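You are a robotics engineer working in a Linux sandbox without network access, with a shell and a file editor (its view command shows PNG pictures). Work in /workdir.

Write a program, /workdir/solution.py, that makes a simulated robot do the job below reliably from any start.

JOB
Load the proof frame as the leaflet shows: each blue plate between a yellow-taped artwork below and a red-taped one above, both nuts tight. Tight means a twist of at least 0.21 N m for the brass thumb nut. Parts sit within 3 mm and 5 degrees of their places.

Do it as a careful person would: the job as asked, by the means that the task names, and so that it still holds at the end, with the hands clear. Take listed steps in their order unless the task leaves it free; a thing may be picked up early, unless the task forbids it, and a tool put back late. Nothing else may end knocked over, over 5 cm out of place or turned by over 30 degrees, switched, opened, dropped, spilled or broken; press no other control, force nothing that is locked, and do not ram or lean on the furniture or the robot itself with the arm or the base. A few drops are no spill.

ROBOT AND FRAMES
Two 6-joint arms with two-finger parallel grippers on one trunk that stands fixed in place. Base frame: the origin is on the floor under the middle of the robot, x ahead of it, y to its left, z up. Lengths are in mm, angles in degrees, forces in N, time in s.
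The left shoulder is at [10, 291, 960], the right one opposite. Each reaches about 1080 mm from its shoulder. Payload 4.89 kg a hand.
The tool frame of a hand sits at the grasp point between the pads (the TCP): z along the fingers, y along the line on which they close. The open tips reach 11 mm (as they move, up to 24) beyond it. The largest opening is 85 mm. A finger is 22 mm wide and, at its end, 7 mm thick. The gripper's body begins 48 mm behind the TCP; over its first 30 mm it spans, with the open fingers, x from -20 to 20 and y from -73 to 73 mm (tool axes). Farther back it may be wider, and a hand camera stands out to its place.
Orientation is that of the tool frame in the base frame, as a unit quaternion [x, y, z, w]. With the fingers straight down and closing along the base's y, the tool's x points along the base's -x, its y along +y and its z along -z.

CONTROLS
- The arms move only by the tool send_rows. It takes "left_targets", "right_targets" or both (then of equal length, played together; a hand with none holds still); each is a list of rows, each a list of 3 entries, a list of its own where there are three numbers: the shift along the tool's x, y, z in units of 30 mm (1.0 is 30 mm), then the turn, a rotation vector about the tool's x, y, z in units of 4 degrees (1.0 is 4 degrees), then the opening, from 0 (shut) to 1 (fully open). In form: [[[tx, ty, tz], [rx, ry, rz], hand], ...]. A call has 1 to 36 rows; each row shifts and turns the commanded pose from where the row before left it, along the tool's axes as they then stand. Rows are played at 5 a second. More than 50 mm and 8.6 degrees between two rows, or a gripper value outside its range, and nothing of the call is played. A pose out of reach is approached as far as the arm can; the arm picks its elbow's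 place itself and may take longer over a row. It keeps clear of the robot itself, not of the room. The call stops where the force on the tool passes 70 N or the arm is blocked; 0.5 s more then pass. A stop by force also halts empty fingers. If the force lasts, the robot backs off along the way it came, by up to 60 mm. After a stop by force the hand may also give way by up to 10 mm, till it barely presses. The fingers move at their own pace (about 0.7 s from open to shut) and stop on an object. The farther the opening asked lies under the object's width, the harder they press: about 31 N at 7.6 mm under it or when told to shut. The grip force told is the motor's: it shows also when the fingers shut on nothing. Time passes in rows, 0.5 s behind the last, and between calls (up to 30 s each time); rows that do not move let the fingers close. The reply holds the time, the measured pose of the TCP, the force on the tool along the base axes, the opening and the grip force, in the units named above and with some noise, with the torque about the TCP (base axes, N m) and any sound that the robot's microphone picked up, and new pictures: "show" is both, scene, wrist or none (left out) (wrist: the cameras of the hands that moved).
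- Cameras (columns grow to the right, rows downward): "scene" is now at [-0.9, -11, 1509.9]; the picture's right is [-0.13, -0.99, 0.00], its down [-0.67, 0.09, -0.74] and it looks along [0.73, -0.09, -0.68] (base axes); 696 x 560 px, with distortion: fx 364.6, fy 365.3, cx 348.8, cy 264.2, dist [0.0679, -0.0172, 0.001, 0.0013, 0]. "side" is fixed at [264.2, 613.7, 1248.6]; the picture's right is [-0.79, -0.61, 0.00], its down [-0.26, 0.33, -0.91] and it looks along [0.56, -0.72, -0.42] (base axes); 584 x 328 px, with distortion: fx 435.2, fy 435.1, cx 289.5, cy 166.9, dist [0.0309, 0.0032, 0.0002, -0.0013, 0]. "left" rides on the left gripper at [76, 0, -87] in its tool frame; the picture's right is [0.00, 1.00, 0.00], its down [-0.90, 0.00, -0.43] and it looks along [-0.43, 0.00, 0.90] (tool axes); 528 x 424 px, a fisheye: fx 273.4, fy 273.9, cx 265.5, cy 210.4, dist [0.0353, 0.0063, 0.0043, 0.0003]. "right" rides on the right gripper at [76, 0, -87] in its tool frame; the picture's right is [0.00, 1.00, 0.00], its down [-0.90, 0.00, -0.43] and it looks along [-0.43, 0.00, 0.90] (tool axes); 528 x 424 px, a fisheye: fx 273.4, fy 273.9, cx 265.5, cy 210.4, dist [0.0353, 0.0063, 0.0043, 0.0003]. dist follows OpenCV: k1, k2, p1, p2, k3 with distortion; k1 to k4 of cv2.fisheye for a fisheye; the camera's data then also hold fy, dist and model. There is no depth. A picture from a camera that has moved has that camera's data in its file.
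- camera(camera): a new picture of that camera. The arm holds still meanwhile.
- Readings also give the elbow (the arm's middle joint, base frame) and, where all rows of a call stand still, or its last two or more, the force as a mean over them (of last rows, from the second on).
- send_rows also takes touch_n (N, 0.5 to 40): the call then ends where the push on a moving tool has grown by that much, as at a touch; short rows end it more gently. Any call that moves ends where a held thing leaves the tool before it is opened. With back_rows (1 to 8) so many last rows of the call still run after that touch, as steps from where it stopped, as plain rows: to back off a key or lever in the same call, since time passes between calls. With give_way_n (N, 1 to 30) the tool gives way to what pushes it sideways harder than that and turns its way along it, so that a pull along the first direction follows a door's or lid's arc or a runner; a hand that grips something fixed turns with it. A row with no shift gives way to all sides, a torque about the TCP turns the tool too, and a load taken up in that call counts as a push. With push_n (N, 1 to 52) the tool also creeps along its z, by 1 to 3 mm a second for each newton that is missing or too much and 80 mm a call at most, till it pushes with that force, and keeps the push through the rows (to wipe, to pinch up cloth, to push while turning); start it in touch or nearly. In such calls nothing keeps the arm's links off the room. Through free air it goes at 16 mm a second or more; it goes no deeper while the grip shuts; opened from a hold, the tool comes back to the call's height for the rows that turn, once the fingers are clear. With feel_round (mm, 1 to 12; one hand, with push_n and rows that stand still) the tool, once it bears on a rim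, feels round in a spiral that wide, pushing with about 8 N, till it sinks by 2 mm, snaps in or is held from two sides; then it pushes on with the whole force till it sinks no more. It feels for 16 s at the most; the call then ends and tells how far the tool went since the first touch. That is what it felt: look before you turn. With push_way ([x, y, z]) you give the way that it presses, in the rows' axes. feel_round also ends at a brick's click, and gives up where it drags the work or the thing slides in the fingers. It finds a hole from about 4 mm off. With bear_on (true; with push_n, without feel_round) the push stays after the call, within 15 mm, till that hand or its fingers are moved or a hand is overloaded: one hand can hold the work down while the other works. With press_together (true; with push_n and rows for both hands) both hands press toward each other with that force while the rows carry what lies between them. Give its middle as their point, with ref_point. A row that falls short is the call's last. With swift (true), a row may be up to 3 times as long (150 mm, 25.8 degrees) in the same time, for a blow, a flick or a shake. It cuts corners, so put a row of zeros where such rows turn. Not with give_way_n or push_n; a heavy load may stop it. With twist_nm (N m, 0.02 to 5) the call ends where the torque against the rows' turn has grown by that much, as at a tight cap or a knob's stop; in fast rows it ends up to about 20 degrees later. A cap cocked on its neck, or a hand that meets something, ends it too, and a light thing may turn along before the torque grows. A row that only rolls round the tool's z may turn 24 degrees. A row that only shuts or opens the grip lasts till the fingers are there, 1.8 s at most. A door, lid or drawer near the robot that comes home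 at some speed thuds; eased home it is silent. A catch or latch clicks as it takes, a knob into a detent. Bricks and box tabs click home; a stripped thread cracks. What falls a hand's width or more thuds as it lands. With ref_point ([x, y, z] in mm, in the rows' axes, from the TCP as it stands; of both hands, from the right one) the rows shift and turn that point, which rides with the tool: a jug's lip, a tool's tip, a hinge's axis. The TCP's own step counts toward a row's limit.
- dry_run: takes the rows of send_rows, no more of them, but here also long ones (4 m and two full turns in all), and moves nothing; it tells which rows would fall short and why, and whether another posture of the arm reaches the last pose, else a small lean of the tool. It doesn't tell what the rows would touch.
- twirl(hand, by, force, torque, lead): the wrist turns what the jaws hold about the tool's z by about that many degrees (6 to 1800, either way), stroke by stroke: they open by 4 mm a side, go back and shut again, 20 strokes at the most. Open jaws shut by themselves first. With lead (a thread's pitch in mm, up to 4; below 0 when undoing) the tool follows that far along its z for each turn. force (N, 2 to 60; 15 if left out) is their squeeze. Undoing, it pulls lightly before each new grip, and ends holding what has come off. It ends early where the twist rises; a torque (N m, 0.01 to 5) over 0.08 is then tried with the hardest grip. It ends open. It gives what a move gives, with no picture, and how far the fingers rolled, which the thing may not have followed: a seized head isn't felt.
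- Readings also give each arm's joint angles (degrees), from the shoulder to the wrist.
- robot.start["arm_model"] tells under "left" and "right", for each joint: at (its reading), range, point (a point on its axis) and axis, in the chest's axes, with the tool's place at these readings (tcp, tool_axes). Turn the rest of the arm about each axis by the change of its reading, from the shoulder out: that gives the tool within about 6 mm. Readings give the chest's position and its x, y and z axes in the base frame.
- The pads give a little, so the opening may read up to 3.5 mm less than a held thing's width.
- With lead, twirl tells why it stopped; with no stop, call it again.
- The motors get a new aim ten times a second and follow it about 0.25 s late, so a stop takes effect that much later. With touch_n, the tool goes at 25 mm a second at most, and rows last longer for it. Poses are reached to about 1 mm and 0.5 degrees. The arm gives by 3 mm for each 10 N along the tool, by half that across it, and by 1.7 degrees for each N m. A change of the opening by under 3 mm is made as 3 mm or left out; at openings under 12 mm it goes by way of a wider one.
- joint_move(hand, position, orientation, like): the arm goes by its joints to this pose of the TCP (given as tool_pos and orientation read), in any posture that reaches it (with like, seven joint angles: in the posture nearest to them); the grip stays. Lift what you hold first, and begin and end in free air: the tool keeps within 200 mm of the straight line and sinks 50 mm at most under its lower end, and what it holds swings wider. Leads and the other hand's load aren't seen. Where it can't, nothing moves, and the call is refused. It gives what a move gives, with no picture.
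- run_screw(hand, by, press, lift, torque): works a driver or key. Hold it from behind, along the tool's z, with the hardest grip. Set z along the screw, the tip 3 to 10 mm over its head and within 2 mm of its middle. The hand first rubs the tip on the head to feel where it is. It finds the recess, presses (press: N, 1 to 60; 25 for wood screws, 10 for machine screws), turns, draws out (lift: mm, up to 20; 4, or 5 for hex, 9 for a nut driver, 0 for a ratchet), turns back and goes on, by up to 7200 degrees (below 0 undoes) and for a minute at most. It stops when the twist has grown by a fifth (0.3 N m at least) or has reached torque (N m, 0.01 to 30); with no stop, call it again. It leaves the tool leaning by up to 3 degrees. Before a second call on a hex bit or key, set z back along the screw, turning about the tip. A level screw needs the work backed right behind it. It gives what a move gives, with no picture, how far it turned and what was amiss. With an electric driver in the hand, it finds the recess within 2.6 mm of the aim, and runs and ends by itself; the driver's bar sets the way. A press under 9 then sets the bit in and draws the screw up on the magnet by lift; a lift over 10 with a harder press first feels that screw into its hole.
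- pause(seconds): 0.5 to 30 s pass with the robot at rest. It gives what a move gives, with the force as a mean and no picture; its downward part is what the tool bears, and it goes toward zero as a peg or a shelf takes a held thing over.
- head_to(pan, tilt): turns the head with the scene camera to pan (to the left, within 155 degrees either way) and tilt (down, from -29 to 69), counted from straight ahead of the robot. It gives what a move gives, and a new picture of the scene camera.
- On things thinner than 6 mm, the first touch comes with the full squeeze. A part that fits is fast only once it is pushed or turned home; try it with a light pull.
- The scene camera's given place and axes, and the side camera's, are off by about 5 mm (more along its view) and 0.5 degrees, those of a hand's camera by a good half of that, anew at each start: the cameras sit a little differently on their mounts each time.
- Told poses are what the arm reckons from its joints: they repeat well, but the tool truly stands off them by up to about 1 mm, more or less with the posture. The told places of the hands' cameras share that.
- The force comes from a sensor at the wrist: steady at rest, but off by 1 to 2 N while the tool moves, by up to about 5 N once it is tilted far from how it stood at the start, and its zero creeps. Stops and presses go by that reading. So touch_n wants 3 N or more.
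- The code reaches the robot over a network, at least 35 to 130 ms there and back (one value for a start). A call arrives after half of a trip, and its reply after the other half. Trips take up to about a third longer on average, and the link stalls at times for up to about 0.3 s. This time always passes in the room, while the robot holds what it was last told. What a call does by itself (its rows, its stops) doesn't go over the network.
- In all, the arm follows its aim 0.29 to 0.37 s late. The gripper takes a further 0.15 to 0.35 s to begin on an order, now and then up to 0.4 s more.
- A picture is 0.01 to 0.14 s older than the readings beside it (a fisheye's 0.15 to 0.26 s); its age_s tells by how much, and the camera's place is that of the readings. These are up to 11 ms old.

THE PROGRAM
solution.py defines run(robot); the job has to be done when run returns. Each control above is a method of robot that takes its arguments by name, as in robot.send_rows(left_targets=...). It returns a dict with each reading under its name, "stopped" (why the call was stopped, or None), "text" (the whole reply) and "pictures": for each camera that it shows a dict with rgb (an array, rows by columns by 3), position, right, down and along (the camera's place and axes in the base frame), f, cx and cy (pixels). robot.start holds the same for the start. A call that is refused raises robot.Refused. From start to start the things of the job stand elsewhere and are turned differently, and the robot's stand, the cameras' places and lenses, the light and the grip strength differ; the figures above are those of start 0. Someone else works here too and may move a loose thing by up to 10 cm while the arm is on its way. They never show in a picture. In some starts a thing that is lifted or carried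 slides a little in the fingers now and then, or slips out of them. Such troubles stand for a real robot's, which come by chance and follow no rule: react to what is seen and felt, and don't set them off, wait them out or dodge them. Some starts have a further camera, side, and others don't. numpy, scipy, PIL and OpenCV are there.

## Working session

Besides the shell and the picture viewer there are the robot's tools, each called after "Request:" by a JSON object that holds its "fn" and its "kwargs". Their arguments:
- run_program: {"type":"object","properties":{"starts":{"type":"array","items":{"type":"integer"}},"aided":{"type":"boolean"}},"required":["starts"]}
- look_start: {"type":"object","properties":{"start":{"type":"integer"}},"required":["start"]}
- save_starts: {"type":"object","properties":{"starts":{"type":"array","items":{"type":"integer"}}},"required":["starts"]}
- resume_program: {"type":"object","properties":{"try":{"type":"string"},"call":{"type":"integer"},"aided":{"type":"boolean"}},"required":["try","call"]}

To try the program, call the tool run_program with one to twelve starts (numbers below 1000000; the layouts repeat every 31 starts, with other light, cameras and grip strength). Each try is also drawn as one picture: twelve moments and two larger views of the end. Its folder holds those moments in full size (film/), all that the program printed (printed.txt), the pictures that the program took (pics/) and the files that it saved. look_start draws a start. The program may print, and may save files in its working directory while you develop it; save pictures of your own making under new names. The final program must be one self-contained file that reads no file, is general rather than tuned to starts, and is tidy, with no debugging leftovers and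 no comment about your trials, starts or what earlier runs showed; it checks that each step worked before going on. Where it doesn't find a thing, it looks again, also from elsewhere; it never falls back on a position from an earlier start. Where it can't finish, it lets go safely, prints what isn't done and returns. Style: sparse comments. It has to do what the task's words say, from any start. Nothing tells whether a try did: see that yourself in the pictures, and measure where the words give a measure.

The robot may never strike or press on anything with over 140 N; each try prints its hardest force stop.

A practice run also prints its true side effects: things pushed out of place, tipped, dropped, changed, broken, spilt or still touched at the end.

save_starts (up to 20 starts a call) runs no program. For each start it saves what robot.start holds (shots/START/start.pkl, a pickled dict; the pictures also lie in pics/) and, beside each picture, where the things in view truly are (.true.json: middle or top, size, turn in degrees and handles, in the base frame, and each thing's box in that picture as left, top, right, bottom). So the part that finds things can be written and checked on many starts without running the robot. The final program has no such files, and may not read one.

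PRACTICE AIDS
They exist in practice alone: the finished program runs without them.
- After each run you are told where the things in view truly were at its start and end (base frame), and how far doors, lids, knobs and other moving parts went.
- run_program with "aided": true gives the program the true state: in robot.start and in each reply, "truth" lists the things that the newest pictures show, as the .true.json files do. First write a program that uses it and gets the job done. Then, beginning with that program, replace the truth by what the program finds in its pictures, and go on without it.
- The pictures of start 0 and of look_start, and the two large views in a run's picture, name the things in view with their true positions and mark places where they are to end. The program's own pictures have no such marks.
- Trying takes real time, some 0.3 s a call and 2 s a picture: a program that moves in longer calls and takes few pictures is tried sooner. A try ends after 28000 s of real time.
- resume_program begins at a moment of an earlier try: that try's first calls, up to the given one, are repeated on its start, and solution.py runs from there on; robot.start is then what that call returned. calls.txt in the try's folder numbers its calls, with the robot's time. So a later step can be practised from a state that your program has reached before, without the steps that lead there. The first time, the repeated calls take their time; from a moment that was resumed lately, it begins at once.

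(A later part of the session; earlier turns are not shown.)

```bash
cd /workdir && cat src/a_geom.py src/b_view.py src/c_parts.py
```

```text
"""Loads the proof frame: meter, pins, artworks and plates, lid, thumb nuts."""
import collections
import contextlib
import copy
import functools
import heapq
import itertools
import math

import cv2
import numpy as np
from scipy import ndimage
from scipy.optimize import least_squares, nnls
from scipy.spatial.transform import Rotation

HANDS = ('left', 'right')
SIDE = {'left': 1, 'right': -1}
SHOULDER = {hand: np.array([60., 420. * SIDE[hand], 960.]) for hand in HANDS}
BENCH = 740.
UP = np.array([0., 0., 1.])
DOWN = np.diag([-1., 1., -1.])


# ---------------------------------------------------------------- geometry

def turn(vector):
    return Rotation.from_rotvec(vector, degrees=True).as_matrix()


def turn_vector(R):
    return Rotation.from_matrix(R).as_rotvec(degrees=True)


def pose(p=(0, 0, 0), R=np.eye(3)):
    T = np.eye(4)
    T[:3, :3], T[:3, 3] = R, p
    return T


def flat(x, y, z, yaw=0.):
    return pose((x, y, z), turn([0, 0, yaw]))


def yaw_of(T):
    return np.degrees(np.arctan2(T[1, 0], T[0, 0]))


def tilt_of(T):
    return np.degrees(np.arccos(np.clip(T[2, 2], -1, 1)))


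def wrap(angle):
    return (angle + 180) % 360 - 180


def apply(T, P):
    return np.asarray(P, float) @ T[:3, :3].T + T[:3, 3]


def inverse(T):
    return pose(-T[:3, :3].T @ T[:3, 3], T[:3, :3].T)


def nudge(T, step):
    """T shifted and turned along its own axes."""
    return T @ pose(step[:3], turn(step[3:6]))


def shifted(T, offset):
    return pose(T[:3, 3] + offset, T[:3, :3])


def raised(T, height):
    return shifted(T, height * UP)


def norm(v):
    return np.linalg.norm(v, axis=-1)


def apart(A, B):
    return norm(A[:2, 3] - B[:2, 3])


# ---------------------------------------------------------------- pictures

def tip_length(opening):
    """How far the fingertips reach beyond the TCP."""
    return np.interp(opening, [0, 15, 29, 40, 56, 70, 85], [23.8, 24.2, 23.5, 22.5, 19.8, 16.2, 10.9])


def gripper_blocks(opening):
    """The gripper as blocks (the four corners of one end, then of the other) in the tool frame."""
    tip, w = tip_length(opening), opening / 2

    def block(*levels):
        return [(sx * x, y, z) for x, ys, z in levels for sx in (-1, 1) for y in ys]

    blocks = [block((15, (-38, 38), -56), (37, (-38, 38), -70)), block((37, (-38, 38), -70), (38, (-42, 42), -140))]
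    for s in (-1, 1):
        blocks.append(block((11, (s * w, s * (w + 7)), tip), (11, (s * w, s * (w + 7)), tip - 18)))
        blocks.append(block((11, (s * w, s * (w + 7)), tip - 18), (14, (s * w, s * (w + 22)), tip - 40)))
        blocks.append(block((16, (s * (w + 1), s * (w + 24)), tip - 41), (20, (s * 10, s * (45 + w * .6)), -66)))
    return [np.array(b, float) for b in blocks]


class View:
    """A picture, the pose of its camera and the pixels that show the room."""

    def __init__(self, picture, tool=None, mount=None, opening=85):
        self.f = np.array([picture['f'], picture['fy']])
        self.centre = np.array([picture['cx'], picture['cy']])
        self.dist = np.array(picture['dist'], float)
        self.fisheye = picture['model'] == 'fisheye'
        self.tool = tool
        self.T = camera_pose(picture) if tool is None else tool @ mount
        rgb = picture['rgb'].astype(np.float32)
        v, u = np.indices(rgb.shape[:2])
        self.mask = np.hypot(u - self.centre[0], v - self.centre[1]) < .575 * rgb.shape[1]
        self.mask[:3], self.mask[-3:], self.mask[:, :3], self.mask[:, -3:] = False, False, False, False
        if tool is not None:
            self.mask = self.without([apply(tool, block) for block in gripper_blocks(opening)], 4).mask
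        self.rgb = rgb / self.white(rgb)

    def without(self, blocks, margin=2):
        """This view with blocks blanked out."""
        hidden = np.zeros(self.mask.shape, np.uint8)
        for corners in blocks:
            steps = np.linspace(0, 1, 2 + int(np.ptp(corners, axis=0).max() / 20))
            for pair in zip(steps, steps[1:]):
                piece = np.vstack([corners[:4] + s * (corners[4:] - corners[:4]) for s in pair])
                uv = self.project((piece[:, None] + piece[None]).reshape(-1, 3) / 2)
                cv2.fillConvexPoly(hidden, cv2.convexHull(uv.round().astype(np.int32)), 1)
        view = copy.copy(self)
        view.mask = self.mask & (cv2.dilate(hidden, np.ones((2 * margin + 1,) * 2, np.uint8)) == 0)
        return view

    def white(self, rgb):
        """The colour of the pale surfaces, which make up most of a picture."""
        seen = rgb[self.mask][::7] + 1
        level = seen.mean(1)
        pale = (level > np.percentile(level, 45)) & (np.ptp(seen, axis=1) < .35 * level)
        return np.median(seen[pale] if pale.sum() > 50 else seen, axis=0)

    def pixels(self, c):
        d = self.dist
        if self.fisheye:
            r = np.hypot(c[..., 0], c[..., 1]) + 1e-9
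            a = np.arctan2(r, c[..., 2])
            q = a * a
            xy = c[..., :2] * (a * (1 + q * (d[0] + q * (d[1] + q * (d[2] + q * d[3])))) / r)[..., None]
        else:
            x, y = np.moveaxis(np.clip(c[..., :2] / np.maximum(c[..., 2:], 1), -1.7, 1.7), -1, 0)
            q = x * x + y * y
            k = 1 + q * (d[0] + q * (d[1] + q * d[4]))
            xy = np.stack([x * k + 2 * d[2] * x * y + d[3] * (q + 2 * x * x),
                           y * k + 2 * d[3] * x * y + d[2] * (q + 2 * y * y)], -1)
        return xy * self.f + self.centre

    def project(self, P):
        return self.pixels(apply(inverse(self.T), P))

    def read(self, uv, image=None):
        """Values at pixel positions (rows x columns x 2), and whether they show the room."""
        uv = np.ascontiguousarray(uv, np.float32)
        values = cv2.remap(self.rgb if image is None else image, uv, None, cv2.INTER_LINEAR)
        return values, cv2.remap(self.mask.view(np.uint8), uv, None, cv2.INTER_NEAREST) > 0

    def colours(self, P):
        values, seen = self.read(self.project(P)[None])
        return values[0], seen[0]


def camera_pose(picture):
    axes = np.array([picture['right'], picture['down'], picture['along']], float).T
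    return pose(picture['position'], Rotation.from_matrix(axes).as_matrix())


# ---------------------------------------------------------------- fitting outlines

# An outline is an array with a row for each edge point: place (3), outward normal (3),
# colour weights that are higher inside than outside (3), height of the wall below (or, if negative, above) the edge.
BRIGHT = np.array([1., 1., 1.]) / 3
DARK = -BRIGHT


def line(a, b, tone, wall=0., step=3.):
    """An edge from a to b with the inside on its left."""
    a, b = np.array(a, float), np.array(b, float)
    n = max(2, int(norm(b - a) / step))
    P = a + np.linspace(1.5, norm(b - a) - 1.5, n)[:, None] * (b - a) / norm(b - a)
    out = np.cross(b - a, UP) / norm(b - a)
    return np.hstack([P, np.tile(np.r_[out, tone, wall], (n, 1))])


def rectangle(x0, x1, y0, y1, z, tone, wall=0., step=3.):
    corners = [(x0, y0, z), (x1, y0, z), (x1, y1, z), (x0, y1, z)]
    return np.vstack([line(a, b, tone, wall, step) for a, b in zip(corners, corners[1:] + corners[:1])])


def circle(x, y, z, r, tone, wall=0., count=24, span=(0, 360)):
    a = np.radians(np.linspace(*span, count, endpoint=False))
    out = np.stack([np.cos(a), np.sin(a), 0 * a], 1)
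    return np.hstack([[x, y, z] + r * out, out, np.tile(np.r_[tone, wall], (count, 1))])


def trace(view, T, outline):
    """The outline in the picture: pixels, directions along and out, and which edges stand clear of their walls."""
    P, out = outline[:, :3], outline[:, 3:6]
    uv = view.project(apply(T, P))
    along = view.project(apply(T, P + np.cross(UP, out) * .2)) - uv
    along /= norm(along)[:, None] + 1e-9
    normal = along[:, ::-1] * [1, -1]
    normal *= np.sign(((view.project(apply(T, P + out * .2)) - uv) * normal).sum(1))[:, None]
    wall = ((view.project(apply(T, P - UP * outline[:, 9:10])) - uv) * normal).sum(1)
    return uv, along, normal, (wall < .4) | ((wall > 3.5) & (outline[:, 6:9].sum(1) > .5))


def find_edges(view, T, outline, reach, least=.025):
    """Where the outline's edges are in the picture: rows used, pixels, normals, and how many were in view."""
    uv, along, normal, clear = trace(view, T, outline)
    offsets = np.arange(-reach - 1.5, reach + 1.6, .5)
    grid = uv[:, None] + offsets[:, None] * normal[:, None]
    strips = [view.read(grid + k * along[:, None]) for k in (-1, 0, 1)]
    profile = sum((values * outline[:, None, 6:9]).sum(2) for values, _ in strips) / 3
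    middle = len(offsets) // 2
    seen = clear & strips[1][1][:, middle - 3:middle + 4].all(1)
    slope = -ndimage.gaussian_filter1d(profile, 1.3, axis=1, order=1, mode='nearest') * 2
    slope[~ndimage.binary_erosion(strips[1][1], np.ones((1, 5)), border_value=1)] = 0
    peaks = (slope[:, 1:-1] >= slope[:, :-2]) & (slope[:, 1:-1] > slope[:, 2:])
    merit = np.where(peaks, slope[:, 1:-1], 0) * np.exp(-(offsets[1:-1] / (reach + 1)) ** 2)
    best = merit.argmax(1) + 1
    rows = np.arange(len(outline))
    a, b, c = (slope[rows, best + k] for k in (-1, 0, 1))
    shift = offsets[best] + .25 * (a - c) / np.minimum(a - 2 * b + c, -1e-9)
    used = seen & (merit.max(1) > 0) & (b > least)
    return used, (uv + shift[:, None] * normal)[used], normal[used], seen.sum()


def fit(views, T, outline, free=(0, 1, 5), reaches=(8, 4, 2), slack=(30, 30, 30, 15, 15, 15), least=.35):
    """Moves T along its free axes until the outline lies on the pictures' edges.

    Returns the pose and the share of the edge points in view that agree with it."""
    free, start = list(free), T
    slack = np.array(slack, float)[free]

    def moved(x):
        step = np.zeros(6)
        step[free] = x
        return nudge(start, step)

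    x, share = np.zeros(len(free)), 0.
    for reach in reaches:
        found = [(v, *find_edges(v, moved(x), outline, reach)) for v in views]

        def misfit(x):
            T = moved(x)
            return np.concatenate([((v.project(apply(T, outline[used, :3])) - uv) * normal).sum(1)
                                   for v, used, uv, normal, _ in found] + [x / slack])

        result = least_squares(misfit, x, loss='cauchy', f_scale=reach / 5, max_nfev=15)
        x = result.x
        in_view = sum(f[4] for f in found)
        share = (np.abs(result.fun[:-len(x)]) < .8).sum() / max(in_view, least * len(outline))
    return moved(x), share


def calibrate(views, mount, T, outline):
    """Fits the camera's mount on the hand together with the pose of a level thing seen from several sides."""
    slack = np.array([4, 4, 3, .4, .4, .4, 30, 30, 2, 15])

    def moved(x):
        for v in views:
            v.T = v.tool @ nudge(mount, x)
        return nudge(T, [*x[6:9], 0, 0, x[9]])

    x = np.zeros(10)
    found = [(v, *find_edges(v, fit([v], T, outline, reaches=(16, 8, 4))[0], outline, 3)) for v in views]
    for reach in (20, 6, 3, 2):
        if reach < 20:
            found = [(v, *find_edges(v, moved(x), outline, reach)) for v in views]

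        def misfit(x):
            thing = moved(x)
            return np.concatenate([((v.project(apply(thing, outline[used, :3])) - uv) * normal).sum(1)
                                   for v, used, uv, normal, _ in found] + [x / slack])

        result = least_squares(misfit, x, loss='cauchy', f_scale=reach / 5, max_nfev=15)
        x = result.x
    return nudge(mount, x), moved(x), (np.abs(result.fun) < .8).sum() / max(sum(f[4] for f in found), 200)


# ---------------------------------------------------------------- the parts

# A part's frame lies under its middle: x along its length, y toward its register holes.
PEDESTALS = (-95., 95.)
PIN_HOLES = (-156., -34., 34., 156.)
STUDS = (-182., 182.)
SOCKETS = (-67.5, -22.5, 22.5, 67.5)
HOLE_Y, FLOOR, DECK, STUD_TOP, RAIL_TOP = 16., 12.5, 29., 61., 14.
LAYERS = ('yellow', 'blue', 'red')
SIZE = {'yellow': (140, 56, 3), 'blue': (140, 56, 1), 'red': (140, 56, 3), 'lid': (394, 56, 8),
        'pin': (8, 8, 34), 'meter': (31.5, 31.5, 21), 'nut': (28.5, 28.5, 15)}
ROUND = ('pin', 'meter', 'nut')
NAME = {'yellow': 'yellow-taped artwork', 'blue': 'blue plate', 'red': 'red-taped artwork', 'lid': 'lid',
        'pin': 'register pin', 'meter': 'light meter', 'nut': 'thumb nut'}

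WARM = np.array([.55, 0, -.55])
DECKS = [np.vstack([rectangle(x - 70.1, x + 70.1, -24.1, 24.1, DECK, BRIGHT, 16)]
                   + [circle(x + side, HOLE_Y, DECK, 3.9, DARK, -18) for side in (-61, 61)]) for x in PEDESTALS]
RIM = np.vstack([rectangle(-204.9, 204.9, -47.9, 47.9, 11.9, DARK, 12, 5),
                 rectangle(-203.9, 203.9, -47.4, 47.4, 1.9, DARK, -10, 5),
                 rectangle(-55.2, 55.2, -46.1, -31.8, 13.3, BRIGHT, step=2)])
ARTWORK = np.vstack([rectangle(x - 9.1, x + 9.1, -28.3, 9.1, 2.7, WARM) for x in (-61.1, 61.1)]
                    + [circle(x, 0, 3, r, tone, span=(-135, 145))
                       for x in (-25.5, 25.5) for r, tone in ((21.9, DARK), (16.2, BRIGHT))])
OUTLINE = {
    'base': np.vstack(DECKS + [RIM]),
    'yellow': ARTWORK,
    'red': ARTWORK,
    'blue': np.vstack([rectangle(-70, 70, -28, 28, .8, -WARM)]
                      + [circle(x, HOLE_Y, .8, 4.25, WARM, count=20) for x in (-61, 61)]),
    'lid': np.vstack([rectangle(-196.8, 196.8, -28.1, 28.1, z, DARK, wall, 4) for z, wall in ((8, 8), (.3, -8))]
                     + [circle(x, 0, 8, 4.5, DARK, count=12) for x in STUDS]),
    'nut': np.vstack([circle(0, 0, 15, 14.05, WARM, 10, 36), circle(0, 0, 5.2, 14.05, WARM, -10, 36),
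                      circle(0, 0, 15, 4.1, DARK, count=12)]),
    'meter': np.vstack([circle(0, 0, 20.2, 15.75, WARM, 20, 36), circle(0, 0, 1, 15.75, WARM, -20, 36),
                        circle(0, 0, 21.2, 10.8, -WARM), circle(0, 0, 21.2, 5.1, BRIGHT, count=16)]),
    'holder': np.vstack([rectangle(-79.8, 79.8, -12.45, 12.45, 12.1, BRIGHT, 12)]
                        + [circle(x, 0, 12.1, 4.6, DARK, -22) for x in SOCKETS]),
    'rack': np.vstack([rectangle(-140, 140, y - 5.1, y + 5.1, z, DARK, wall, 4)
                       for y in (-40, 40) for z, wall in ((RAIL_TOP, 14), (.3, -14))]
                      + [line((x, -y, z), (x, y, z), DARK, wall, 2)
                         for x, y in ((132, -30), (138, 30)) for z, wall in ((6, 6), (.3, -6))]),
}

# Solid shapes, as boxes (x0, x1, y0, y1, z0, z1).
SOLID = {kind: [(-l / 2, l / 2, -w / 2, w / 2, 0, h)] for kind, (l, w, h) in SIZE.items()}
SOLID['base'] = ([(-205, 205, -48, 48, 0, 13), (-20, 20, -20, 20, 0, 21)]
                 + [(x - 70, x + 70, -24, 24, 0, DECK) for x in PEDESTALS]
                 + [(x - 12, x + 12, -20, 20, 0, 35) for x in STUDS] + [(x - 4, x + 4, -4, 4, 0, STUD_TOP) for x in STUDS])
SOLID['rack'] = [(-140, 140, y - 5, y + 5, 0, RAIL_TOP) for y in (-40, 40)] + [(131, 139, -35, 35, 0, 6)]
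SOLID['stand'] = [(x - 5, x + 5, -42, 42, 0, RAIL_TOP) for x in (-130, 130)] + [(-125, 125, -5, 5, 0, 6)]
SOLID['holder'] = [(-80, 80, -12.5, 12.5, 0, 12)]
SOLID['leaflet'] = [(-215, 215, 0, 330, -40, 0)]
LEAFLET_BEHIND_STAND = pose((0, 48, 0), turn([54, 0, 0]))


class Thing:
    def __init__(self, kind, T):
        self.kind, self.T = kind, T

    def blocks(self):
        return [apply(self.T, list(itertools.product(box[:2], box[2:4], box[4:]))) for box in SOLID[self.kind]]


def hide(view, things):
    return view.without([block for thing in things for block in thing.blocks()])


# ---------------------------------------------------------------- finding parts

def search(view, outline, level, centre, extent, count=4, yaws=(0, 360), cell=2.):
    """The level poses around centre at which the outline matches best."""
    size = norm(outline[:, :2]).max()
    points = outline[::max(1, len(outline) // 150)]
    pad = int(size / cell) + 2
    nx, ny = (int(e / cell) for e in np.broadcast_to(extent, 2))
    X, Y = np.meshgrid(centre[0] + cell * np.arange(-nx - pad, nx + pad + 1),
                       centre[1] + cell * np.arange(-ny - pad, ny + pad + 1))

    @functools.cache
    def plane(height):
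        colour, seen = view.read(view.project(np.stack([X, Y, 0 * X + level + height], -1)))
        return colour, cv2.erode(seen.view(np.uint8), np.ones((3, 3))).astype(np.float32)

    @functools.cache
    def edges(height, tone, direction):
        colour, seen = plane(height)
        smooth = cv2.GaussianBlur(colour @ np.float32(tone), (0, 0), .8)
        gx, gy = (cv2.Sobel(smooth, -1, *d) / -8 for d in ((1, 0), (0, 1)))
        a = np.float32(direction * np.pi / 8)
        match = (np.maximum(gx * np.cos(a) + gy * np.sin(a), 0) / (np.hypot(gx, gy) + .03)) ** 2 * seen
        return cv2.blur(cv2.dilate(match, np.ones((3, 3))), (2, 2)) + match - .4 * seen

    best = np.full((2 * ny + 1, 2 * nx + 1), -1e3, np.float32)
    best_yaw = best.copy()
    for yaw in np.arange(*yaws, np.degrees(2 * cell / size)):
        R = turn([0, 0, yaw])
        score = np.zeros_like(best)
        for point, (i, j, _) in zip(points, (points[:, :3] @ R.T / cell).round().astype(int) + pad):
            direction = round((math.degrees(math.atan2(point[4], point[3])) + yaw) / 22.5) % 16
            response = edges(6 * round(point[2] / 6), tuple(point[6:9]), direction)
            score += response[j:j + 2 * ny + 1, i:i + 2 * nx + 1]
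        best_yaw[score > best] = yaw
        best = np.maximum(best, score)
    found = []
    for _ in range(count):
        j, i = np.unravel_index(best.argmax(), best.shape)
        if best[j, i] < -.1 * len(points):
            break
        found.append(flat(centre[0] + cell * (i - nx), centre[1] + cell * (j - ny), level, best_yaw[j, i]))
        cv2.circle(best, (int(i), int(j)), int(min(size, 25) / cell), -1e3, -1)
    return found


def colour_fits(view, kind, T):
    """Tells yellow tape from red, and brass from orange."""
    if kind in ('yellow', 'red'):
        spots = [(x, y, 2.7) for x in (-67, -55, 55, 67) for y in (-24, -10, 5)]
    elif kind in ('nut', 'meter'):
        spots = circle(0, 0, SIZE[kind][2], 13 if kind == 'meter' else 9, DARK)[:, :3]
    else:
        return True
    colours, seen = view.colours(apply(T, spots))
    if not seen.any():
        return False
    r, g, b = np.median(colours[seen], axis=0)
    return r - b > .08 and (g - b > .55 * (r - b)) == (kind in ('yellow', 'nut'))


def share_in_view(view, kind, T):
    return view.colours(apply(T, OUTLINE[kind][:, :3]))[1].mean()


def refit(views, kind, T, reaches=(8, 4, 2)):
    """The pose of a part that is near T, and how well it fits (0 to 1)."""
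    free = range(6) if kind in LAYERS else (0, 1) if kind in ROUND else (0, 1, 5)
    T, share = fit(views, T, OUTLINE[kind], free, reaches)
    return T, share * colour_fits(views[-1], kind, T)


def find(view, kind, level, centre, extent, count=3, least=.6, cell=2.):
    """The parts of a kind that the picture shows around centre, best first."""
    yaws = (0, 1) if kind in ROUND else (0, 180) if kind in ('lid', 'holder', 'base', 'blue') else (0, 360)
    found = []
    for T in search(view, OUTLINE[kind], level, centre, extent, count, yaws, cell):
        ways = [T, T @ flat(0, 0, 0, 180)] if kind in ('base', 'blue') else [T]
        T, share = max((refit([view], kind, way, (5, 3, 2)) for way in ways), key=lambda f: f[1])
        if share > least and all(apart(T, other) > 12 for other, _ in found):
            found.append((T, share))
    return sorted(found, key=lambda f: -f[1])


def find_rack(view, level, centre, yaw):
    outline = OUTLINE['rack']
    clear = trace(view, flat(*centre[:2], level, yaw), outline)[3]
    fits = [fit([view], T @ pose((0, y, 0)), outline, reaches=(3, 2), least=.45)
            for T in search(view, outline[clear], level, centre, (90, 90), 3, (yaw - 6, yaw + 7), 1.5)
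            for y in (-9, -4, 0, 4, 9)]
    return max(fits, key=lambda f: f[1], default=(None, 0))


def facing_its_holes(views, T):
    """The lid's pose, turned so that y points to its pin holes, where the glass's green tint is missing."""
    def redness(y):
        spots = [(x + dx, y + dy, 4) for x in PIN_HOLES[1:3] for dx in (-2, 0, 2) for dy in (-2, 0, 2)]
        total = 0.
        for view in views:
            (hole, seen), (glass, also) = (view.colours(apply(T, np.add(spots, (dx, 0, 0)))) for dx in (0, 14))
            total += ((hole - glass)[seen & also] @ [1, -1, 0]).sum()
        return total

    return T if redness(HOLE_Y) >= redness(-HOLE_Y) else T @ flat(0, 0, 0, 180)
```

```bash
cd /workdir && cat src/d_arm.py src/e_plan.py
```

```text
# ---------------------------------------------------------------- arms

class Trouble(Exception):
    """A step went wrong and may be tried again."""


def leaning(lean):
    """The turn that tips the wrist toward the horizontal vector lean by its length in degrees."""
    return turn([-lean[1], lean[0], 0])


def hand_pose(p, yaw=0., lean=(0, 0)):
    """At yaw 0 the jaws close along y and the camera is on the robot's side."""
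    return pose(p, leaning(lean) @ turn([0, 0, yaw]) @ DOWN)


def yaw_and_lean(T):
    back = -T[:3, 2]
    lean = back[:2] / (norm(back[:2]) + 1e-12) * np.degrees(np.arccos(np.clip(back[2], -1, 1)))
    return yaw_of(leaning(lean).T @ T[:3, :3] @ DOWN), lean


def wrist_of(T):
    return T[..., :3, 3] - 242 * T[..., :3, 2]


def spare_reach(hand, T, lift=0.):
    """How much farther the elbow could stretch at these tool poses."""
    d = wrist_of(T) + lift * UP - SHOULDER[hand]
    heading = np.arctan2(d[..., 1], d[..., 0]) + SIDE[hand] * np.arcsin(134 / np.maximum(norm(d[..., :2]), 135))
    ahead = np.stack([np.cos(heading), np.sin(heading), 0 * heading], -1)
    link = np.cross(np.cross(UP, ahead), T[..., :3, 2])
    link *= (np.sign((link * ahead).sum(-1)) / norm(link))[..., None]
    d = d - 100 * link
    return 812 - np.hypot((d * ahead).sum(-1), d[..., 2])


class Arm:
    """One arm: its readings, its moves and what it holds."""

    def __init__(self, robot, hand):
        self.robot, self.hand = robot, hand
        self.update(robot.start)
        self.aim = self.T
        self.asked = min(self.opening, 85.)
        self.mount = inverse(self.T) @ camera_pose(robot.start['pictures'][hand])
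        self.level = BENCH
        self.held = None
        self.hold = None

    def update(self, reply):
        def reading(name):
            return reply.get(f'{self.hand}_{name}')

        self.T = pose(reading('tool_pos'), Rotation.from_quat(reading('orientation')).as_matrix())
        self.opening, self.moment = reading('opening'), np.array(reading('moment'), float)
        joints = reading('joint angles')
        self.roll = SIDE[self.hand] * (joints[6] - joints[0])
        self.stopped = reply.get('stopped')

    def command(self, name, **arguments):
        reply = getattr(self.robot, name)(**arguments)
        self.update(reply)
        self.aim = self.T
        return reply

    def play(self, poses, openings=None, **options):
        """Sends the poses as rows. True if they ran to their end."""
        steps = list(zip(poses, [self.asked] * len(poses) if openings is None else openings))
        for first in range(0, len(steps), 36):
            rows, aim = [], self.aim
            for T, self.asked in steps[first:first + 36]:
                step = inverse(aim) @ T
                rows.append([list(step[:3, 3] / 30), list(turn_vector(step[:3, :3]) / 4), self.asked / 85])
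                aim = T
            self.command('send_rows', **{self.hand + '_targets': rows}, **options)
            if self.stopped:
                return False
            if 'push_n' not in options:
                error = inverse(aim) @ self.T
                share = 1. if norm(error[:3, 3]) > 3 else .25
                self.aim = nudge(aim, share * np.r_[error[:3, 3], turn_vector(error[:3, :3])])
        return True

    def path(self, goals, step=40., angle=8.):
        """Poses through the goals that keep a held thing level and never roll the wrist through its back side."""
        upright = np.eye(4)
        if self.held:
            upright = pose(R=self.hold[:3, :3].T @ turn([0, 0, yaw_and_lean(self.hold)[0]]) @ DOWN)
        start = self.aim[:3, 3]
        yaw0, lean0 = yaw_and_lean(self.aim @ upright)
        yaw0 = self.roll + wrap(yaw0 - self.roll)
        poses = []
        for goal in goals:
            yaw1, lean1 = yaw_and_lean(goal @ upright)
            if abs(wrap(yaw1 - yaw0)) < 20:
                yaw1 = yaw0 + wrap(yaw1 - yaw0)
            shift = goal[:3, 3] - start
            n = int(max(norm(shift) / step, (abs(yaw1 - yaw0) + norm(lean1 - lean0)) / angle)) + 1
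            poses += [hand_pose(start + s * shift, yaw0 + s * (yaw1 - yaw0), lean0 + s * (lean1 - lean0)) @ upright.T
                      for s in np.arange(1, n + 1) / n]
            start, yaw0, lean0 = goal[:3, 3], yaw1, lean1
        return poses

    def move(self, *goals, step=40., rest=0, **options):
        """A move through free air."""
        if not self.play(self.path(goals, step) + [goals[-1]] * rest, **options):
            raise Trouble(f'the {self.hand} arm {self.stopped}')

    def feel(self, goal, force=4., step=3.):
        """A slow move that ends at a touch. True if it touched."""
        return not self.play(self.path([goal], step, 2.), touch_n=force)

    def grip(self, opening, rows=3):
        self.play([self.aim] * rows, [float(np.clip(opening, 0, 85))] * rows)

    def press(self, force, rows=6, **options):
        """Pushes straight down."""
        self.play([self.aim] * rows, push_n=force, push_way=list(-self.aim[2, :3]), **options)

    def look(self):
        picture = self.robot.camera(camera=self.hand)['pictures'][self.hand]
        return View(picture, self.T, self.mount, self.opening)

    def carried(self):
        """The pose of the held thing."""
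        return self.T @ inverse(self.hold)

    def points(self):
        """Points all over the hand and its load, in the tool frame."""
        if not self.held:
            return gripper_points(56)
        load = block_points(Thing(self.held.kind, inverse(self.hold)).blocks())
        return np.vstack([gripper_points(round(self.opening)), load])

    def lowest(self, T):
        return (self.points() @ T[2, :3]).min() + T[2, 3]


# ---------------------------------------------------------------- choosing grasps

# For each kind: the height of the pinch, the heights of the fingertips (both from its underside),
# and the jaws' play around it.
PINCH = {'yellow': (1.5, (-6, -3), (14, 7)), 'blue': (.5, (-6, -3), (14, 7)), 'red': (1.5, (-6, -3), (14, 7)),
         'lid': (4, (-4, -1), (14, 7)), 'pin': (27, (21,), (16,)), 'meter': (16, (11,), (18, 9)),
         'nut': (10, (4.5,), (18, 9))}
CLEAR_LIFT = 35.
CAMERA = np.array(list(itertools.product((35, 100), (-22, 22), (-120, -72))), float)
Grasp = collections.namedtuple('Grasp', 'cost hand tool hold opening goal')


def block_points(blocks):
    """Points all over the blocks' faces."""
    points = []
    for corners in blocks:
        cube = corners.reshape(2, 2, 2, 3)
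        counts = [int(norm(np.diff(cube, axis=axis)).max() / 8) + 2 for axis in range(3)]
        grid = np.einsum('ia,jb,kc,abcd->ijkd', *(np.linspace([1, 0], [0, 1], n) for n in counts), cube)
        skin = np.ones(counts, bool)
        skin[1:-1, 1:-1, 1:-1] = False
        points.append(grid[skin])
    return np.vstack(points)


@functools.cache
def gripper_points(opening):
    return block_points(gripper_blocks(opening) + [CAMERA])


def top_points(thing):
    points = []
    for x0, x1, y0, y1, _, z in SOLID[thing.kind]:
        P = np.stack(np.meshgrid(np.arange(x0, x1 + .1, .7), np.arange(y0, y1 + .1, .7), z), -1).reshape(-1, 3)
        points.append(apply(thing.T, P[norm(P[:, :2]) <= x1] if thing.kind in ROUND else P))
    return points


class Relief:
    """The heights of things on a millimetre grid, widened by a tight and by a roomy margin."""

    def __init__(self, things, level):
        self.level = level
        top = np.zeros((1400, 1800), np.float32)
        for P in itertools.chain(*map(top_points, things)):
            cells = self.cells(P)
            top[cells] = np.maximum(top[cells], P[:, 2])
        self.tight, self.roomy = (cv2.dilate(top, cv2.getStructuringElement(cv2.MORPH_ELLIPSE, (n, n))) for n in (5, 15))

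    @staticmethod
    def cells(P):
        return tuple(np.clip(P[:, :2] + [.5, 1000.5], 0, [1399, 1799]).astype(int).T)

    def crowding(self, tool, opening, width):
        """The cost of having the hand here, with the jaws anywhere from width to opening."""
        P = apply(tool, np.vstack([gripper_points(round(opening)), gripper_points(round(width))]))
        cells = self.cells(P)
        if (P[:, 2] - self.tight[cells]).min() < 1 or apply(tool, CAMERA)[:, 2].min() < self.level + 8:
            return np.inf
        return 15. * ((P[:, 2] - self.roomy[cells]).min() < 1)

    def lift_to_clear(self, P):
        return (np.maximum(self.roomy[self.cells(P)], self.level + RAIL_TOP) - P[:, 2]).max()

    def bears(self, thing):
        """Whether the thing's place is free."""
        return all(self.roomy[self.cells(P)].max() < thing.T[2, 3] + 2 for P in top_points(thing))


def strain(hand, tools, wall, margin=3):
    """The cost of these tool poses for the arm, infinite where it can't take them."""
    spare = np.minimum(spare_reach(hand, tools), spare_reach(hand, tools, CLEAR_LIFT))
    roll = np.abs(np.degrees(np.arctan2(-tools[..., 1, 0], -tools[..., 0, 0])))
    possible = (spare > margin) & (wrist_of(tools)[..., 1] > wall) & (roll < 135)
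    return np.where(possible, .04 * roll + .15 * np.maximum(20 - spare, 0), np.inf)


def on_bench(thing, level):
    return thing.blocks()[0][:, 2].min() < level + 4


def grasps(thing, level, front=-np.inf):
    """Ways to take a thing: tool poses, the same in the thing's frame once gripped, openings and costs."""
    kind, T = thing.kind, thing.T
    _, width, height = SIZE[kind]
    pinch, depths, plays = PINCH[kind]
    sides = (0, 2, 4, 6, 9, 12, 16, 20, 25, 30, 35, 40, 45)
    places = (-58, -45, -30, -15, -7, 0, 7, 15, 30, 45, 58)
    if kind in ROUND:
        ranges = range(0, 360, 15), (0,), (0,), (0,)
    elif kind == 'lid':
        ranges = (0, 180), (0,), (-9, -6, -3, 0, 3, 6, 9), (-8, 0, 8)
    elif T[2, 3] < level + 2:
        ranges = (0, 180), (0,), (0,), places
    else:
        ranges = (0, 180), (-25, -12, 0, 12, 25), (-8, -4, 0, 4, 8), places
    flip, skew, forward, along, side, depth, play = (
        a.ravel().astype(float) for a in np.meshgrid(*ranges, np.unique([sides, np.negative(sides)]), depths, plays))
    R = (Rotation.from_euler('ZXY', np.stack([yaw_of(T) + flip + skew, forward, side], 1), degrees=True).as_matrix()
         @ DOWN)

    tip = tip_length(width)
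    fingers = np.array([-.5, .5]) * width
    corners = R[:, 2, 1:2] * fingers + (R[:, 2, 2] * tip - 11 * np.abs(R[:, 2, 0]))[:, None]
    middle = apply(T, np.stack([along, 0 * along, 0 * along + pinch], 1))
    edges = (middle[:, 2] - pinch)[:, None] + T[2, 1] * np.cos(np.radians(flip))[:, None] * fingers
    overhangs = middle[:, 0] + 40 * np.abs(R[:, 0, 1]) + 15 < front
    z = np.maximum((edges + depth[:, None] - corners).min(1), np.where(overhangs, 0, level) - corners.min(1))
    overlap = (edges + height - corners - z[:, None]).min(1)

    # The strip of the pads that meets the thing is centred on the pinch.
    across = np.linspace(-11, 11, 23)
    deep = ((middle[:, 2] - z)[:, None] - R[:, 2, :1] * across) / R[:, 2, 2:]
    meets = deep <= np.maximum(tip, deep.min(1, keepdims=True))
    x, d = ((meets * a).sum(1) / meets.sum(1) for a in (across, deep))
    tools = np.tile(np.eye(4), (len(R), 1, 1))
    tools[:, :3, :3], tools[:, :3, 3] = R, middle - R[:, :, 0] * x[:, None] - R[:, :, 2] * d[:, None]
    tools[:, 2, 3] = z

    # Closing jaws square up a skewed sheet, and roll the thick lid parallel to themselves.
    settle = (Rotation.from_rotvec(-skew[:, None] * UP, degrees=True)
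              * Rotation.from_rotvec((kind == 'lid') * (-forward * np.cos(np.radians(flip)))[:, None] * T[:3, 0], degrees=True))
    settled = tools.copy()
    settled[:, :3, :3] = settle.as_matrix() @ R
    settled[:, :3, 3] = middle + settle.apply(tools[:, :3, 3] - middle)

    slant = np.radians(np.abs(skew))
    openings = width / np.cos(slant) + np.where(np.abs(side) < 15, 22, 9) * np.tan(slant) + play
    cost = (np.abs(side) * np.where(R[:, 2, 0] < -.01, 1.3, 1) + 4 * np.abs(forward) + .4 * np.abs(along)
            + 1.5 * np.abs(skew) + 4 * (depth != depths[0]) + 6 * (play != plays[0]) + 30 * np.maximum(2.5 - overlap, 0))
    # A skewed sheet must meet the pads' whole width, or it wedges under their tips.
    square = (skew == 0) | (overlap - 22 * np.abs(R[:, 2, 0]) > 1.8)
    keep = (overlap > 1.8) & square & (openings <= 85)
    return tools[keep], inverse(T) @ settled[keep], openings[keep], cost[keep]


def levelled(holds):
    """The holds as if the thing lay parallel to the closing line of the jaws."""
    holds = np.array(holds)
    roll = np.arctan(holds[..., 2, 1] / holds[..., 1, 1])
    holds[..., :3, :] = Rotation.from_rotvec(np.multiply.outer(-roll, [1, 0, 0])).as_matrix() @ holds[..., :3, :]
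    holds[..., 2, 3] += 28 * np.abs(np.sin(roll))
    return holds


# ---------------------------------------------------------------- sliding sheets over the bench

# Where a sheet may be pushed: poses on its edges, with x pointing inward.
PUSH_POINTS = [flat(0, 0, 0, half) @ point for half in (0, 180)
               for point in [flat(x, 28, 0, -90) for x in (-58, -30, 0, 30, 58)] + [flat(70, y, 0, 180) for y in (-18, 0, 18)]]
Push = collections.namedtuple('Push', 'hand tools goal')


def give(T, point, obstacles, step=5., radius=50.):
    """The least motion by which a sheet yields to a step of the finger without entering an obstacle, or None."""
    P = apply(inverse(T), obstacles)[:, :2]
    gaps = np.abs(P) - (70, 28)
    gap = gaps.max(1)
    near = (gap > -3) & (gap < 8)
    normals = np.vstack([(-np.sign(P) * (gaps == gap[:, None]))[near], point[:2, 0]])
    P = np.vstack([P[near], point[:2, 3]])
    arms = (P[:, 0] * normals[:, 1] - P[:, 1] * normals[:, 0]) / radius
    E = np.vstack([normals.T, arms, np.r_[np.minimum(-gap[near], 0), step] / step])
    rest = E @ nnls(E, np.array([0, 0, 0, 1.]))[0] - (0, 0, 0, 1)
    if rest[3] > -.25:
        return None
    x, y, spin = -rest[:3] / rest[3] * step
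    return T @ flat(x, y, 0, np.degrees(spin / radius))


def slides(T, obstacles):
    """The ways in which one push can slide a sheet: the point pushed and the sheet's poses."""
    obstacles = obstacles[norm(obstacles - T[:3, 3]) < 160]
    for point in PUSH_POINTS:
        way = [T]
        while len(way) < 15 and abs(wrap(yaw_of(way[-1]) - yaw_of(T))) < 40:
            way.append(give(way[-1], point, obstacles))
            if way[-1] is None:
                break
            if len(way) % 3 == 0:
                yield point, list(way)


def pushing_tools(point, way):
    """Ways of the shut fingers for a push, leaning so that their sharp edge leads."""
    for lean, swing, flip in itertools.product((22, 30, 38), (0, -20, 20, -40, 40), (0, 180)):
        tool = hand_pose((0, 0, 0), swing + flip, lean * turn([0, 0, swing])[:2, 0])
        edge = apply(tool, (11 * np.sign(-tool[2, 0]), 0, tip_length(0)))
        tool = shifted(tool, -edge - (1 + 7 * abs(np.sin(np.radians(swing))), 0, 0))
        yield np.array([way[0] @ point @ shifted(tool, (-7, 0, 0))] + [T @ point @ tool for T in way])
```

```bash
cd /workdir && cat src/f_bench.py
```

```text
# ---------------------------------------------------------------- getting round the bench

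PARKED = {'left': hand_pose((450, 500, 1000)), 'right': hand_pose((340, -330, 860))}
CRUISE = 85.
COUNT = {'meter': 1, 'nut': 2, 'yellow': 2, 'blue': 2, 'red': 2}


class Bench:
    """What stands on the bench, and how the arms move and look above it."""

    def __init__(self, robot):
        self.robot = robot
        self.arms = {hand: Arm(robot, hand) for hand in HANDS}
        self.arm = self.arms['right']
        self.base = self.holder = None
        self.fixtures, self.loose, self.seated, self.tight = [], [], [], []
        self.last_seen = None
        self.wall = self.front = -np.inf

    def placed(self):
        return [Thing(kind, self.base.T @ seat) for kind, seat in self.seated]

    def things(self):
        return [self.base] + self.fixtures + self.loose + self.placed()

    def in_hand(self):
        return [Thing(self.arm.held.kind, self.arm.carried())] if self.arm.held else []

    def hands(self):
        return sorted(HANDS, key=lambda hand: hand != self.arm.hand)

    def nearest_hand(self, p):
        return max(HANDS, key=lambda hand: spare_reach(hand, hand_pose(p)) + 60 * (hand == self.arm.hand))

    def within_reach(self, T):
        T = shifted(T, [0, max(0, self.wall - 3 - wrist_of(T)[1]), 0])
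        while spare_reach(self.arm.hand, T) < 1:
            back = (SHOULDER[self.arm.hand] - wrist_of(T)) * [1, 1, 0]
            T = shifted(T, 2 * back / norm(back))
        return T

    def follow(self, *goals, **options):
        """Moves along a route, bent inward where it leaves the arm's reach."""
        step = 30. if self.arm.held else 45.
        self.arm.move(*map(self.within_reach, self.arm.path(goals, step - 4, 7.)), step=step, **options)

    def relief(self, *without):
        things = [thing for thing in self.things() if thing not in without and thing.kind not in without]
        return Relief(things, self.arm.level)

    def at_height(self, T, height):
        """T with the lowest point of the hand and its load at this height above the bench."""
        return raised(T, self.arm.level + height - self.arm.lowest(T))

    def headroom(self, route):
        """How high to travel along a route: a load is carried no higher than it has to be."""
        if not self.arm.held:
            return CRUISE
        relief, points = self.relief(), self.arm.points()
        return min(CRUISE, 14 + max(relief.lift_to_clear(apply(self.at_height(T, 0), points))
                                    for T in self.arm.path(route, 12, 4)))

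    def travel(self, goal, opening=None):
        """Up, across above everything on the way, and gently down to the goal."""
        arm, route = self.arm, [goal]
        if arm.held and abs(yaw_and_lean(goal)[0] - yaw_and_lean(arm.aim)[0]) > 45:
            spot = goal[:3, 3] - (50, 0, 0)
            route = [pose(spot, arm.aim[:3, :3]), pose(spot, goal[:3, :3]), goal]
        height = self.headroom(route)
        start, *route = (max(T, self.at_height(T, height), key=lambda T: T[2, 3]) for T in [arm.aim] + route)
        if start[2, 3] > arm.aim[2, 3] + 2:
            self.follow(start)
        if opening is not None:
            arm.asked = opening
        if route[-1][2, 3] > goal[2, 3] + 2:
            self.follow(*route)
            self.follow(goal, rest=2, touch_n=6)
        else:
            self.follow(*route, rest=2)

    def use(self, hand):
        if hand != self.arm.hand:
            self.travel(PARKED[self.arm.hand], 85)
            self.arm = self.arms[hand]
            self.relevel()
        return self.arm

    def relevel(self):
        """Each arm reckons the bench's height a little differently."""
        rise = self.arm.level - self.base.T[2, 3]
        for thing in [self.base] + self.fixtures + self.loose:
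            thing.T = raised(thing.T, rise)

    def look_from(self, p, yaw=0., lean=(0, 0), most_lean=20):
        """A picture with the hand at p, leaning or staying short if that is too far."""
        back = (SHOULDER[self.arm.hand] - p)[:2]
        for extra in range(0, most_lean + 1, 5):
            T = hand_pose(p, yaw, lean + extra * back / norm(back))
            if spare_reach(self.arm.hand, T) > 3:
                break
        self.travel(T, None if self.arm.held else 85)
        return hide(self.arm.look(), self.in_hand())

    def sight_base(self):
        """The frame's base as the head camera sees it."""
        for pan, tilt in ((-12, 42), (-30, 42), (8, 42), (-12, 30)):
            view = View(self.robot.head_to(pan=pan, tilt=tilt)['pictures']['scene'])
            found = find(view, 'base', BENCH, (820, -100), (250, 500), 3, .55, 3.)
            if found:
                return Thing('base', found[0][0])
        raise Trouble('the frame is not in sight')

    def calibrate(self):
        """Measures the hand camera's mount and the bench's height on the frame's base."""
        arm, side = self.arm, SIDE[self.arm.hand]
        for attempt in range(3):
            shots = [((-25, 10, 190), 0, 0), ((-25, 170, 190), 0, 0), ((0, 95, 115), -90, 0), ((0, 95, 115), 0, -20),
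                     ((0, 95, 115), 90, 0)]
            views = [self.look_from(self.base.T[:3, 3] + (x - 20 * attempt, y * side, z), yaw, (lean, 0))
                     for (x, y, z), yaw, lean in shots]
            for T, _ in find(views[0], 'base', BENCH, self.base.T[:2, 3], 40 + 50 * attempt, 2, .4, 3.)[:1]:
                mount, T, share = calibrate(views, arm.mount, T, OUTLINE['base'])
                if share > .7:
                    arm.mount, arm.level = mount, T[2, 3]
                    self.relevel()
                    self.base.T = T
                    return
        raise Trouble(f'the {arm.hand} camera does not make out the frame')

    def check_base(self, views, reaches=(4, 2), least=.5):
        """Keeps the pose of the base up to date."""
        views = [hide(view, self.placed() + self.in_hand()) for view in views]
        T, share = fit(views, self.base.T, OUTLINE['base'], (0, 1, 5), reaches, (1, 1, 1, .3, .3, .3), .12)
        if share > least:
            self.base.T = T
        return share > least

    def find_base(self):
        side, last = SIDE[self.arm.hand], self.base.T
        for offset in ((-25, 0, 200), (-60, 80 * side, 260), (-110, 0, 150)):
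            view = self.look_from(last[:3, 3] + offset)
            if self.check_base([view]):
                return
            for self.base.T, _ in find(view, 'base', self.arm.level, last[:2, 3], 130, 4, .25, 3.):
                if abs(wrap(yaw_of(self.base.T) - yaw_of(last))) > 90:
                    self.base.T = self.base.T @ flat(0, 0, 0, 180)
                if self.check_base([view], (8, 4, 2), .65):
                    return
            self.base.T = last
        raise Trouble('the frame is not where it was')

    def scan(self, view):
        """Brings the list of loose parts up to date with a picture from high above."""
        centre = view.T[:2, 3] + (110, 0)
        for kind, count in COUNT.items():
            places = [thing.T for thing in self.placed() if thing.kind == kind]
            if len(places) == count:
                continue
            level = self.arm.level + 8 * (kind in LAYERS)
            found = [T for T, _ in find(view, kind, level, centre, (230, 300), 4, .62 if kind in ROUND else .74)
                     if all(apart(T, place) > 25 for place in places) and share_in_view(view, kind, T) > .8
                     and -8 < Thing(kind, T).blocks()[0][:, 2].min() - self.arm.level < DECK + 14]
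            for thing in self.known(kind):
                gone = share_in_view(view, kind, thing.T) == 1 and refit([view], kind, thing.T)[1] < .3
                if gone or any(apart(T, thing.T) < 25 for T in found):
                    self.loose.remove(thing)
            self.loose += [Thing(kind, T) for T in found]

    def known(self, kind):
        return [thing for thing in self.loose if thing.kind == kind]

    def find_lid(self, view):
        found = find(hide(view, [self.base]), 'lid', self.arm.level + RAIL_TOP, self.base.T[:2, 3] + (120, 0), (90, 140), 4, .55)
        self.loose += [Thing('lid', T) for T, _ in found[:1]]

    def survey_middle(self):
        """Finds the lid on its stand and the holder of the pins."""
        for offset in ((0, 0, 190), (-60, 50, 230), (30, -40, 170), (-90, 90, 200), (-20, 60, 260)):
            view = self.look_from(self.base.T[:3, 3] + offset)
            self.scan(view)
            if not self.known('lid'):
                self.find_lid(view)
            if not self.holder:
                for T, _ in find(hide(view, [self.base]), 'holder', self.arm.level, self.base.T[:2, 3], 260, 3, .78)[:1]:
                    self.holder = Thing('holder', T)
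            if self.holder and self.known('lid'):
                break
        else:
            raise Trouble('the lid or the pins are not in sight')
        lid = self.known('lid')[0].T
        stand = flat(*lid[:2, 3], self.arm.level, yaw_of(lid) + 180 * (lid[0, 1] < 0))
        self.fixtures += [self.holder, Thing('stand', stand), Thing('leaflet', stand @ LEAFLET_BEHIND_STAND)]
        self.loose += [Thing('pin', self.holder.T @ pose((x, 0, 0))) for x in SOCKETS]
        self.wall = stand[1, 3] - 265

    def survey_side(self):
        """Finds the sheets and their rack on the side of the arm in use."""
        side, racks = SIDE[self.arm.hand], []
        for x, y, z in ((-70, 270, 250), (30, 300, 230), (-30, 220, 200)):
            view = self.look_from(self.base.T[:3, 3] + (x, y * side, z), most_lean=5)
            self.scan(view)
            sheets = [thing for thing in self.loose if thing.kind in LAYERS and (thing.T - self.base.T)[1, 3] * side > 150]
            if sheets:
                centre = self.base.T[0, 3], np.median([thing.T[1, 3] for thing in sheets])
                opaque = [self.base] + self.known('blue')
                racks.append(find_rack(hide(view, opaque), self.arm.level, centre, 0))
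            if len(sheets) >= 3 and len(racks) >= 2:
                break
        T, share = max(racks, key=lambda f: f[1], default=(None, 0))
        if share > .25:
            self.fixtures.append(Thing('rack', T))

    def find_front(self):
        """Measures where the bench's front edge is."""
        edge = line((0, 90, 0), (0, -90, 0), BRIGHT)
        for y in (-140, 0, 140):
            T = flat(self.holder.T[0, 3] - 80, self.holder.T[1, 3] + y, self.arm.level)
            view = self.look_from(T[:3, 3] + (130, 0, 150))
            T, share = fit([view], T, edge, (0,), (30, 12, 4, 2))
            if share > .8:
                self.front = T[0, 3]
                return
        raise Trouble("the bench's edge is not in sight")

    def survey(self):
        for hand in HANDS:
            self.arm = self.arms[hand]
            self.travel(PARKED[hand], 85)
        self.base = self.sight_base()
        self.wall = self.base.T[1, 3] - 228
        self.calibrate()
        self.survey_middle()
        self.survey_side()
        self.use('left')
        self.calibrate()
        self.survey_side()

    def sweep(self, kind, near=None):
        """Looks for a part that has gone missing."""
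        before = len(self.known(kind))
        spots = [] if near is None else [near[:2] + (-30, 0), near[:2] + (-90, 60)]
        spots += [self.base.T[:2, 3] + (x, y) for y in (-280, 0, 280) for x in (-130, 0)]
        for spot in spots:
            p = np.r_[spot, self.arm.level + 210]
            self.use(self.nearest_hand(p))
            view = self.look_from(p, most_lean=10)
            self.find_lid(view) if kind == 'lid' else self.scan(view)
            if len(self.known(kind)) > before:
                return
        raise Trouble(f'a {NAME[kind]} is nowhere in sight')
```

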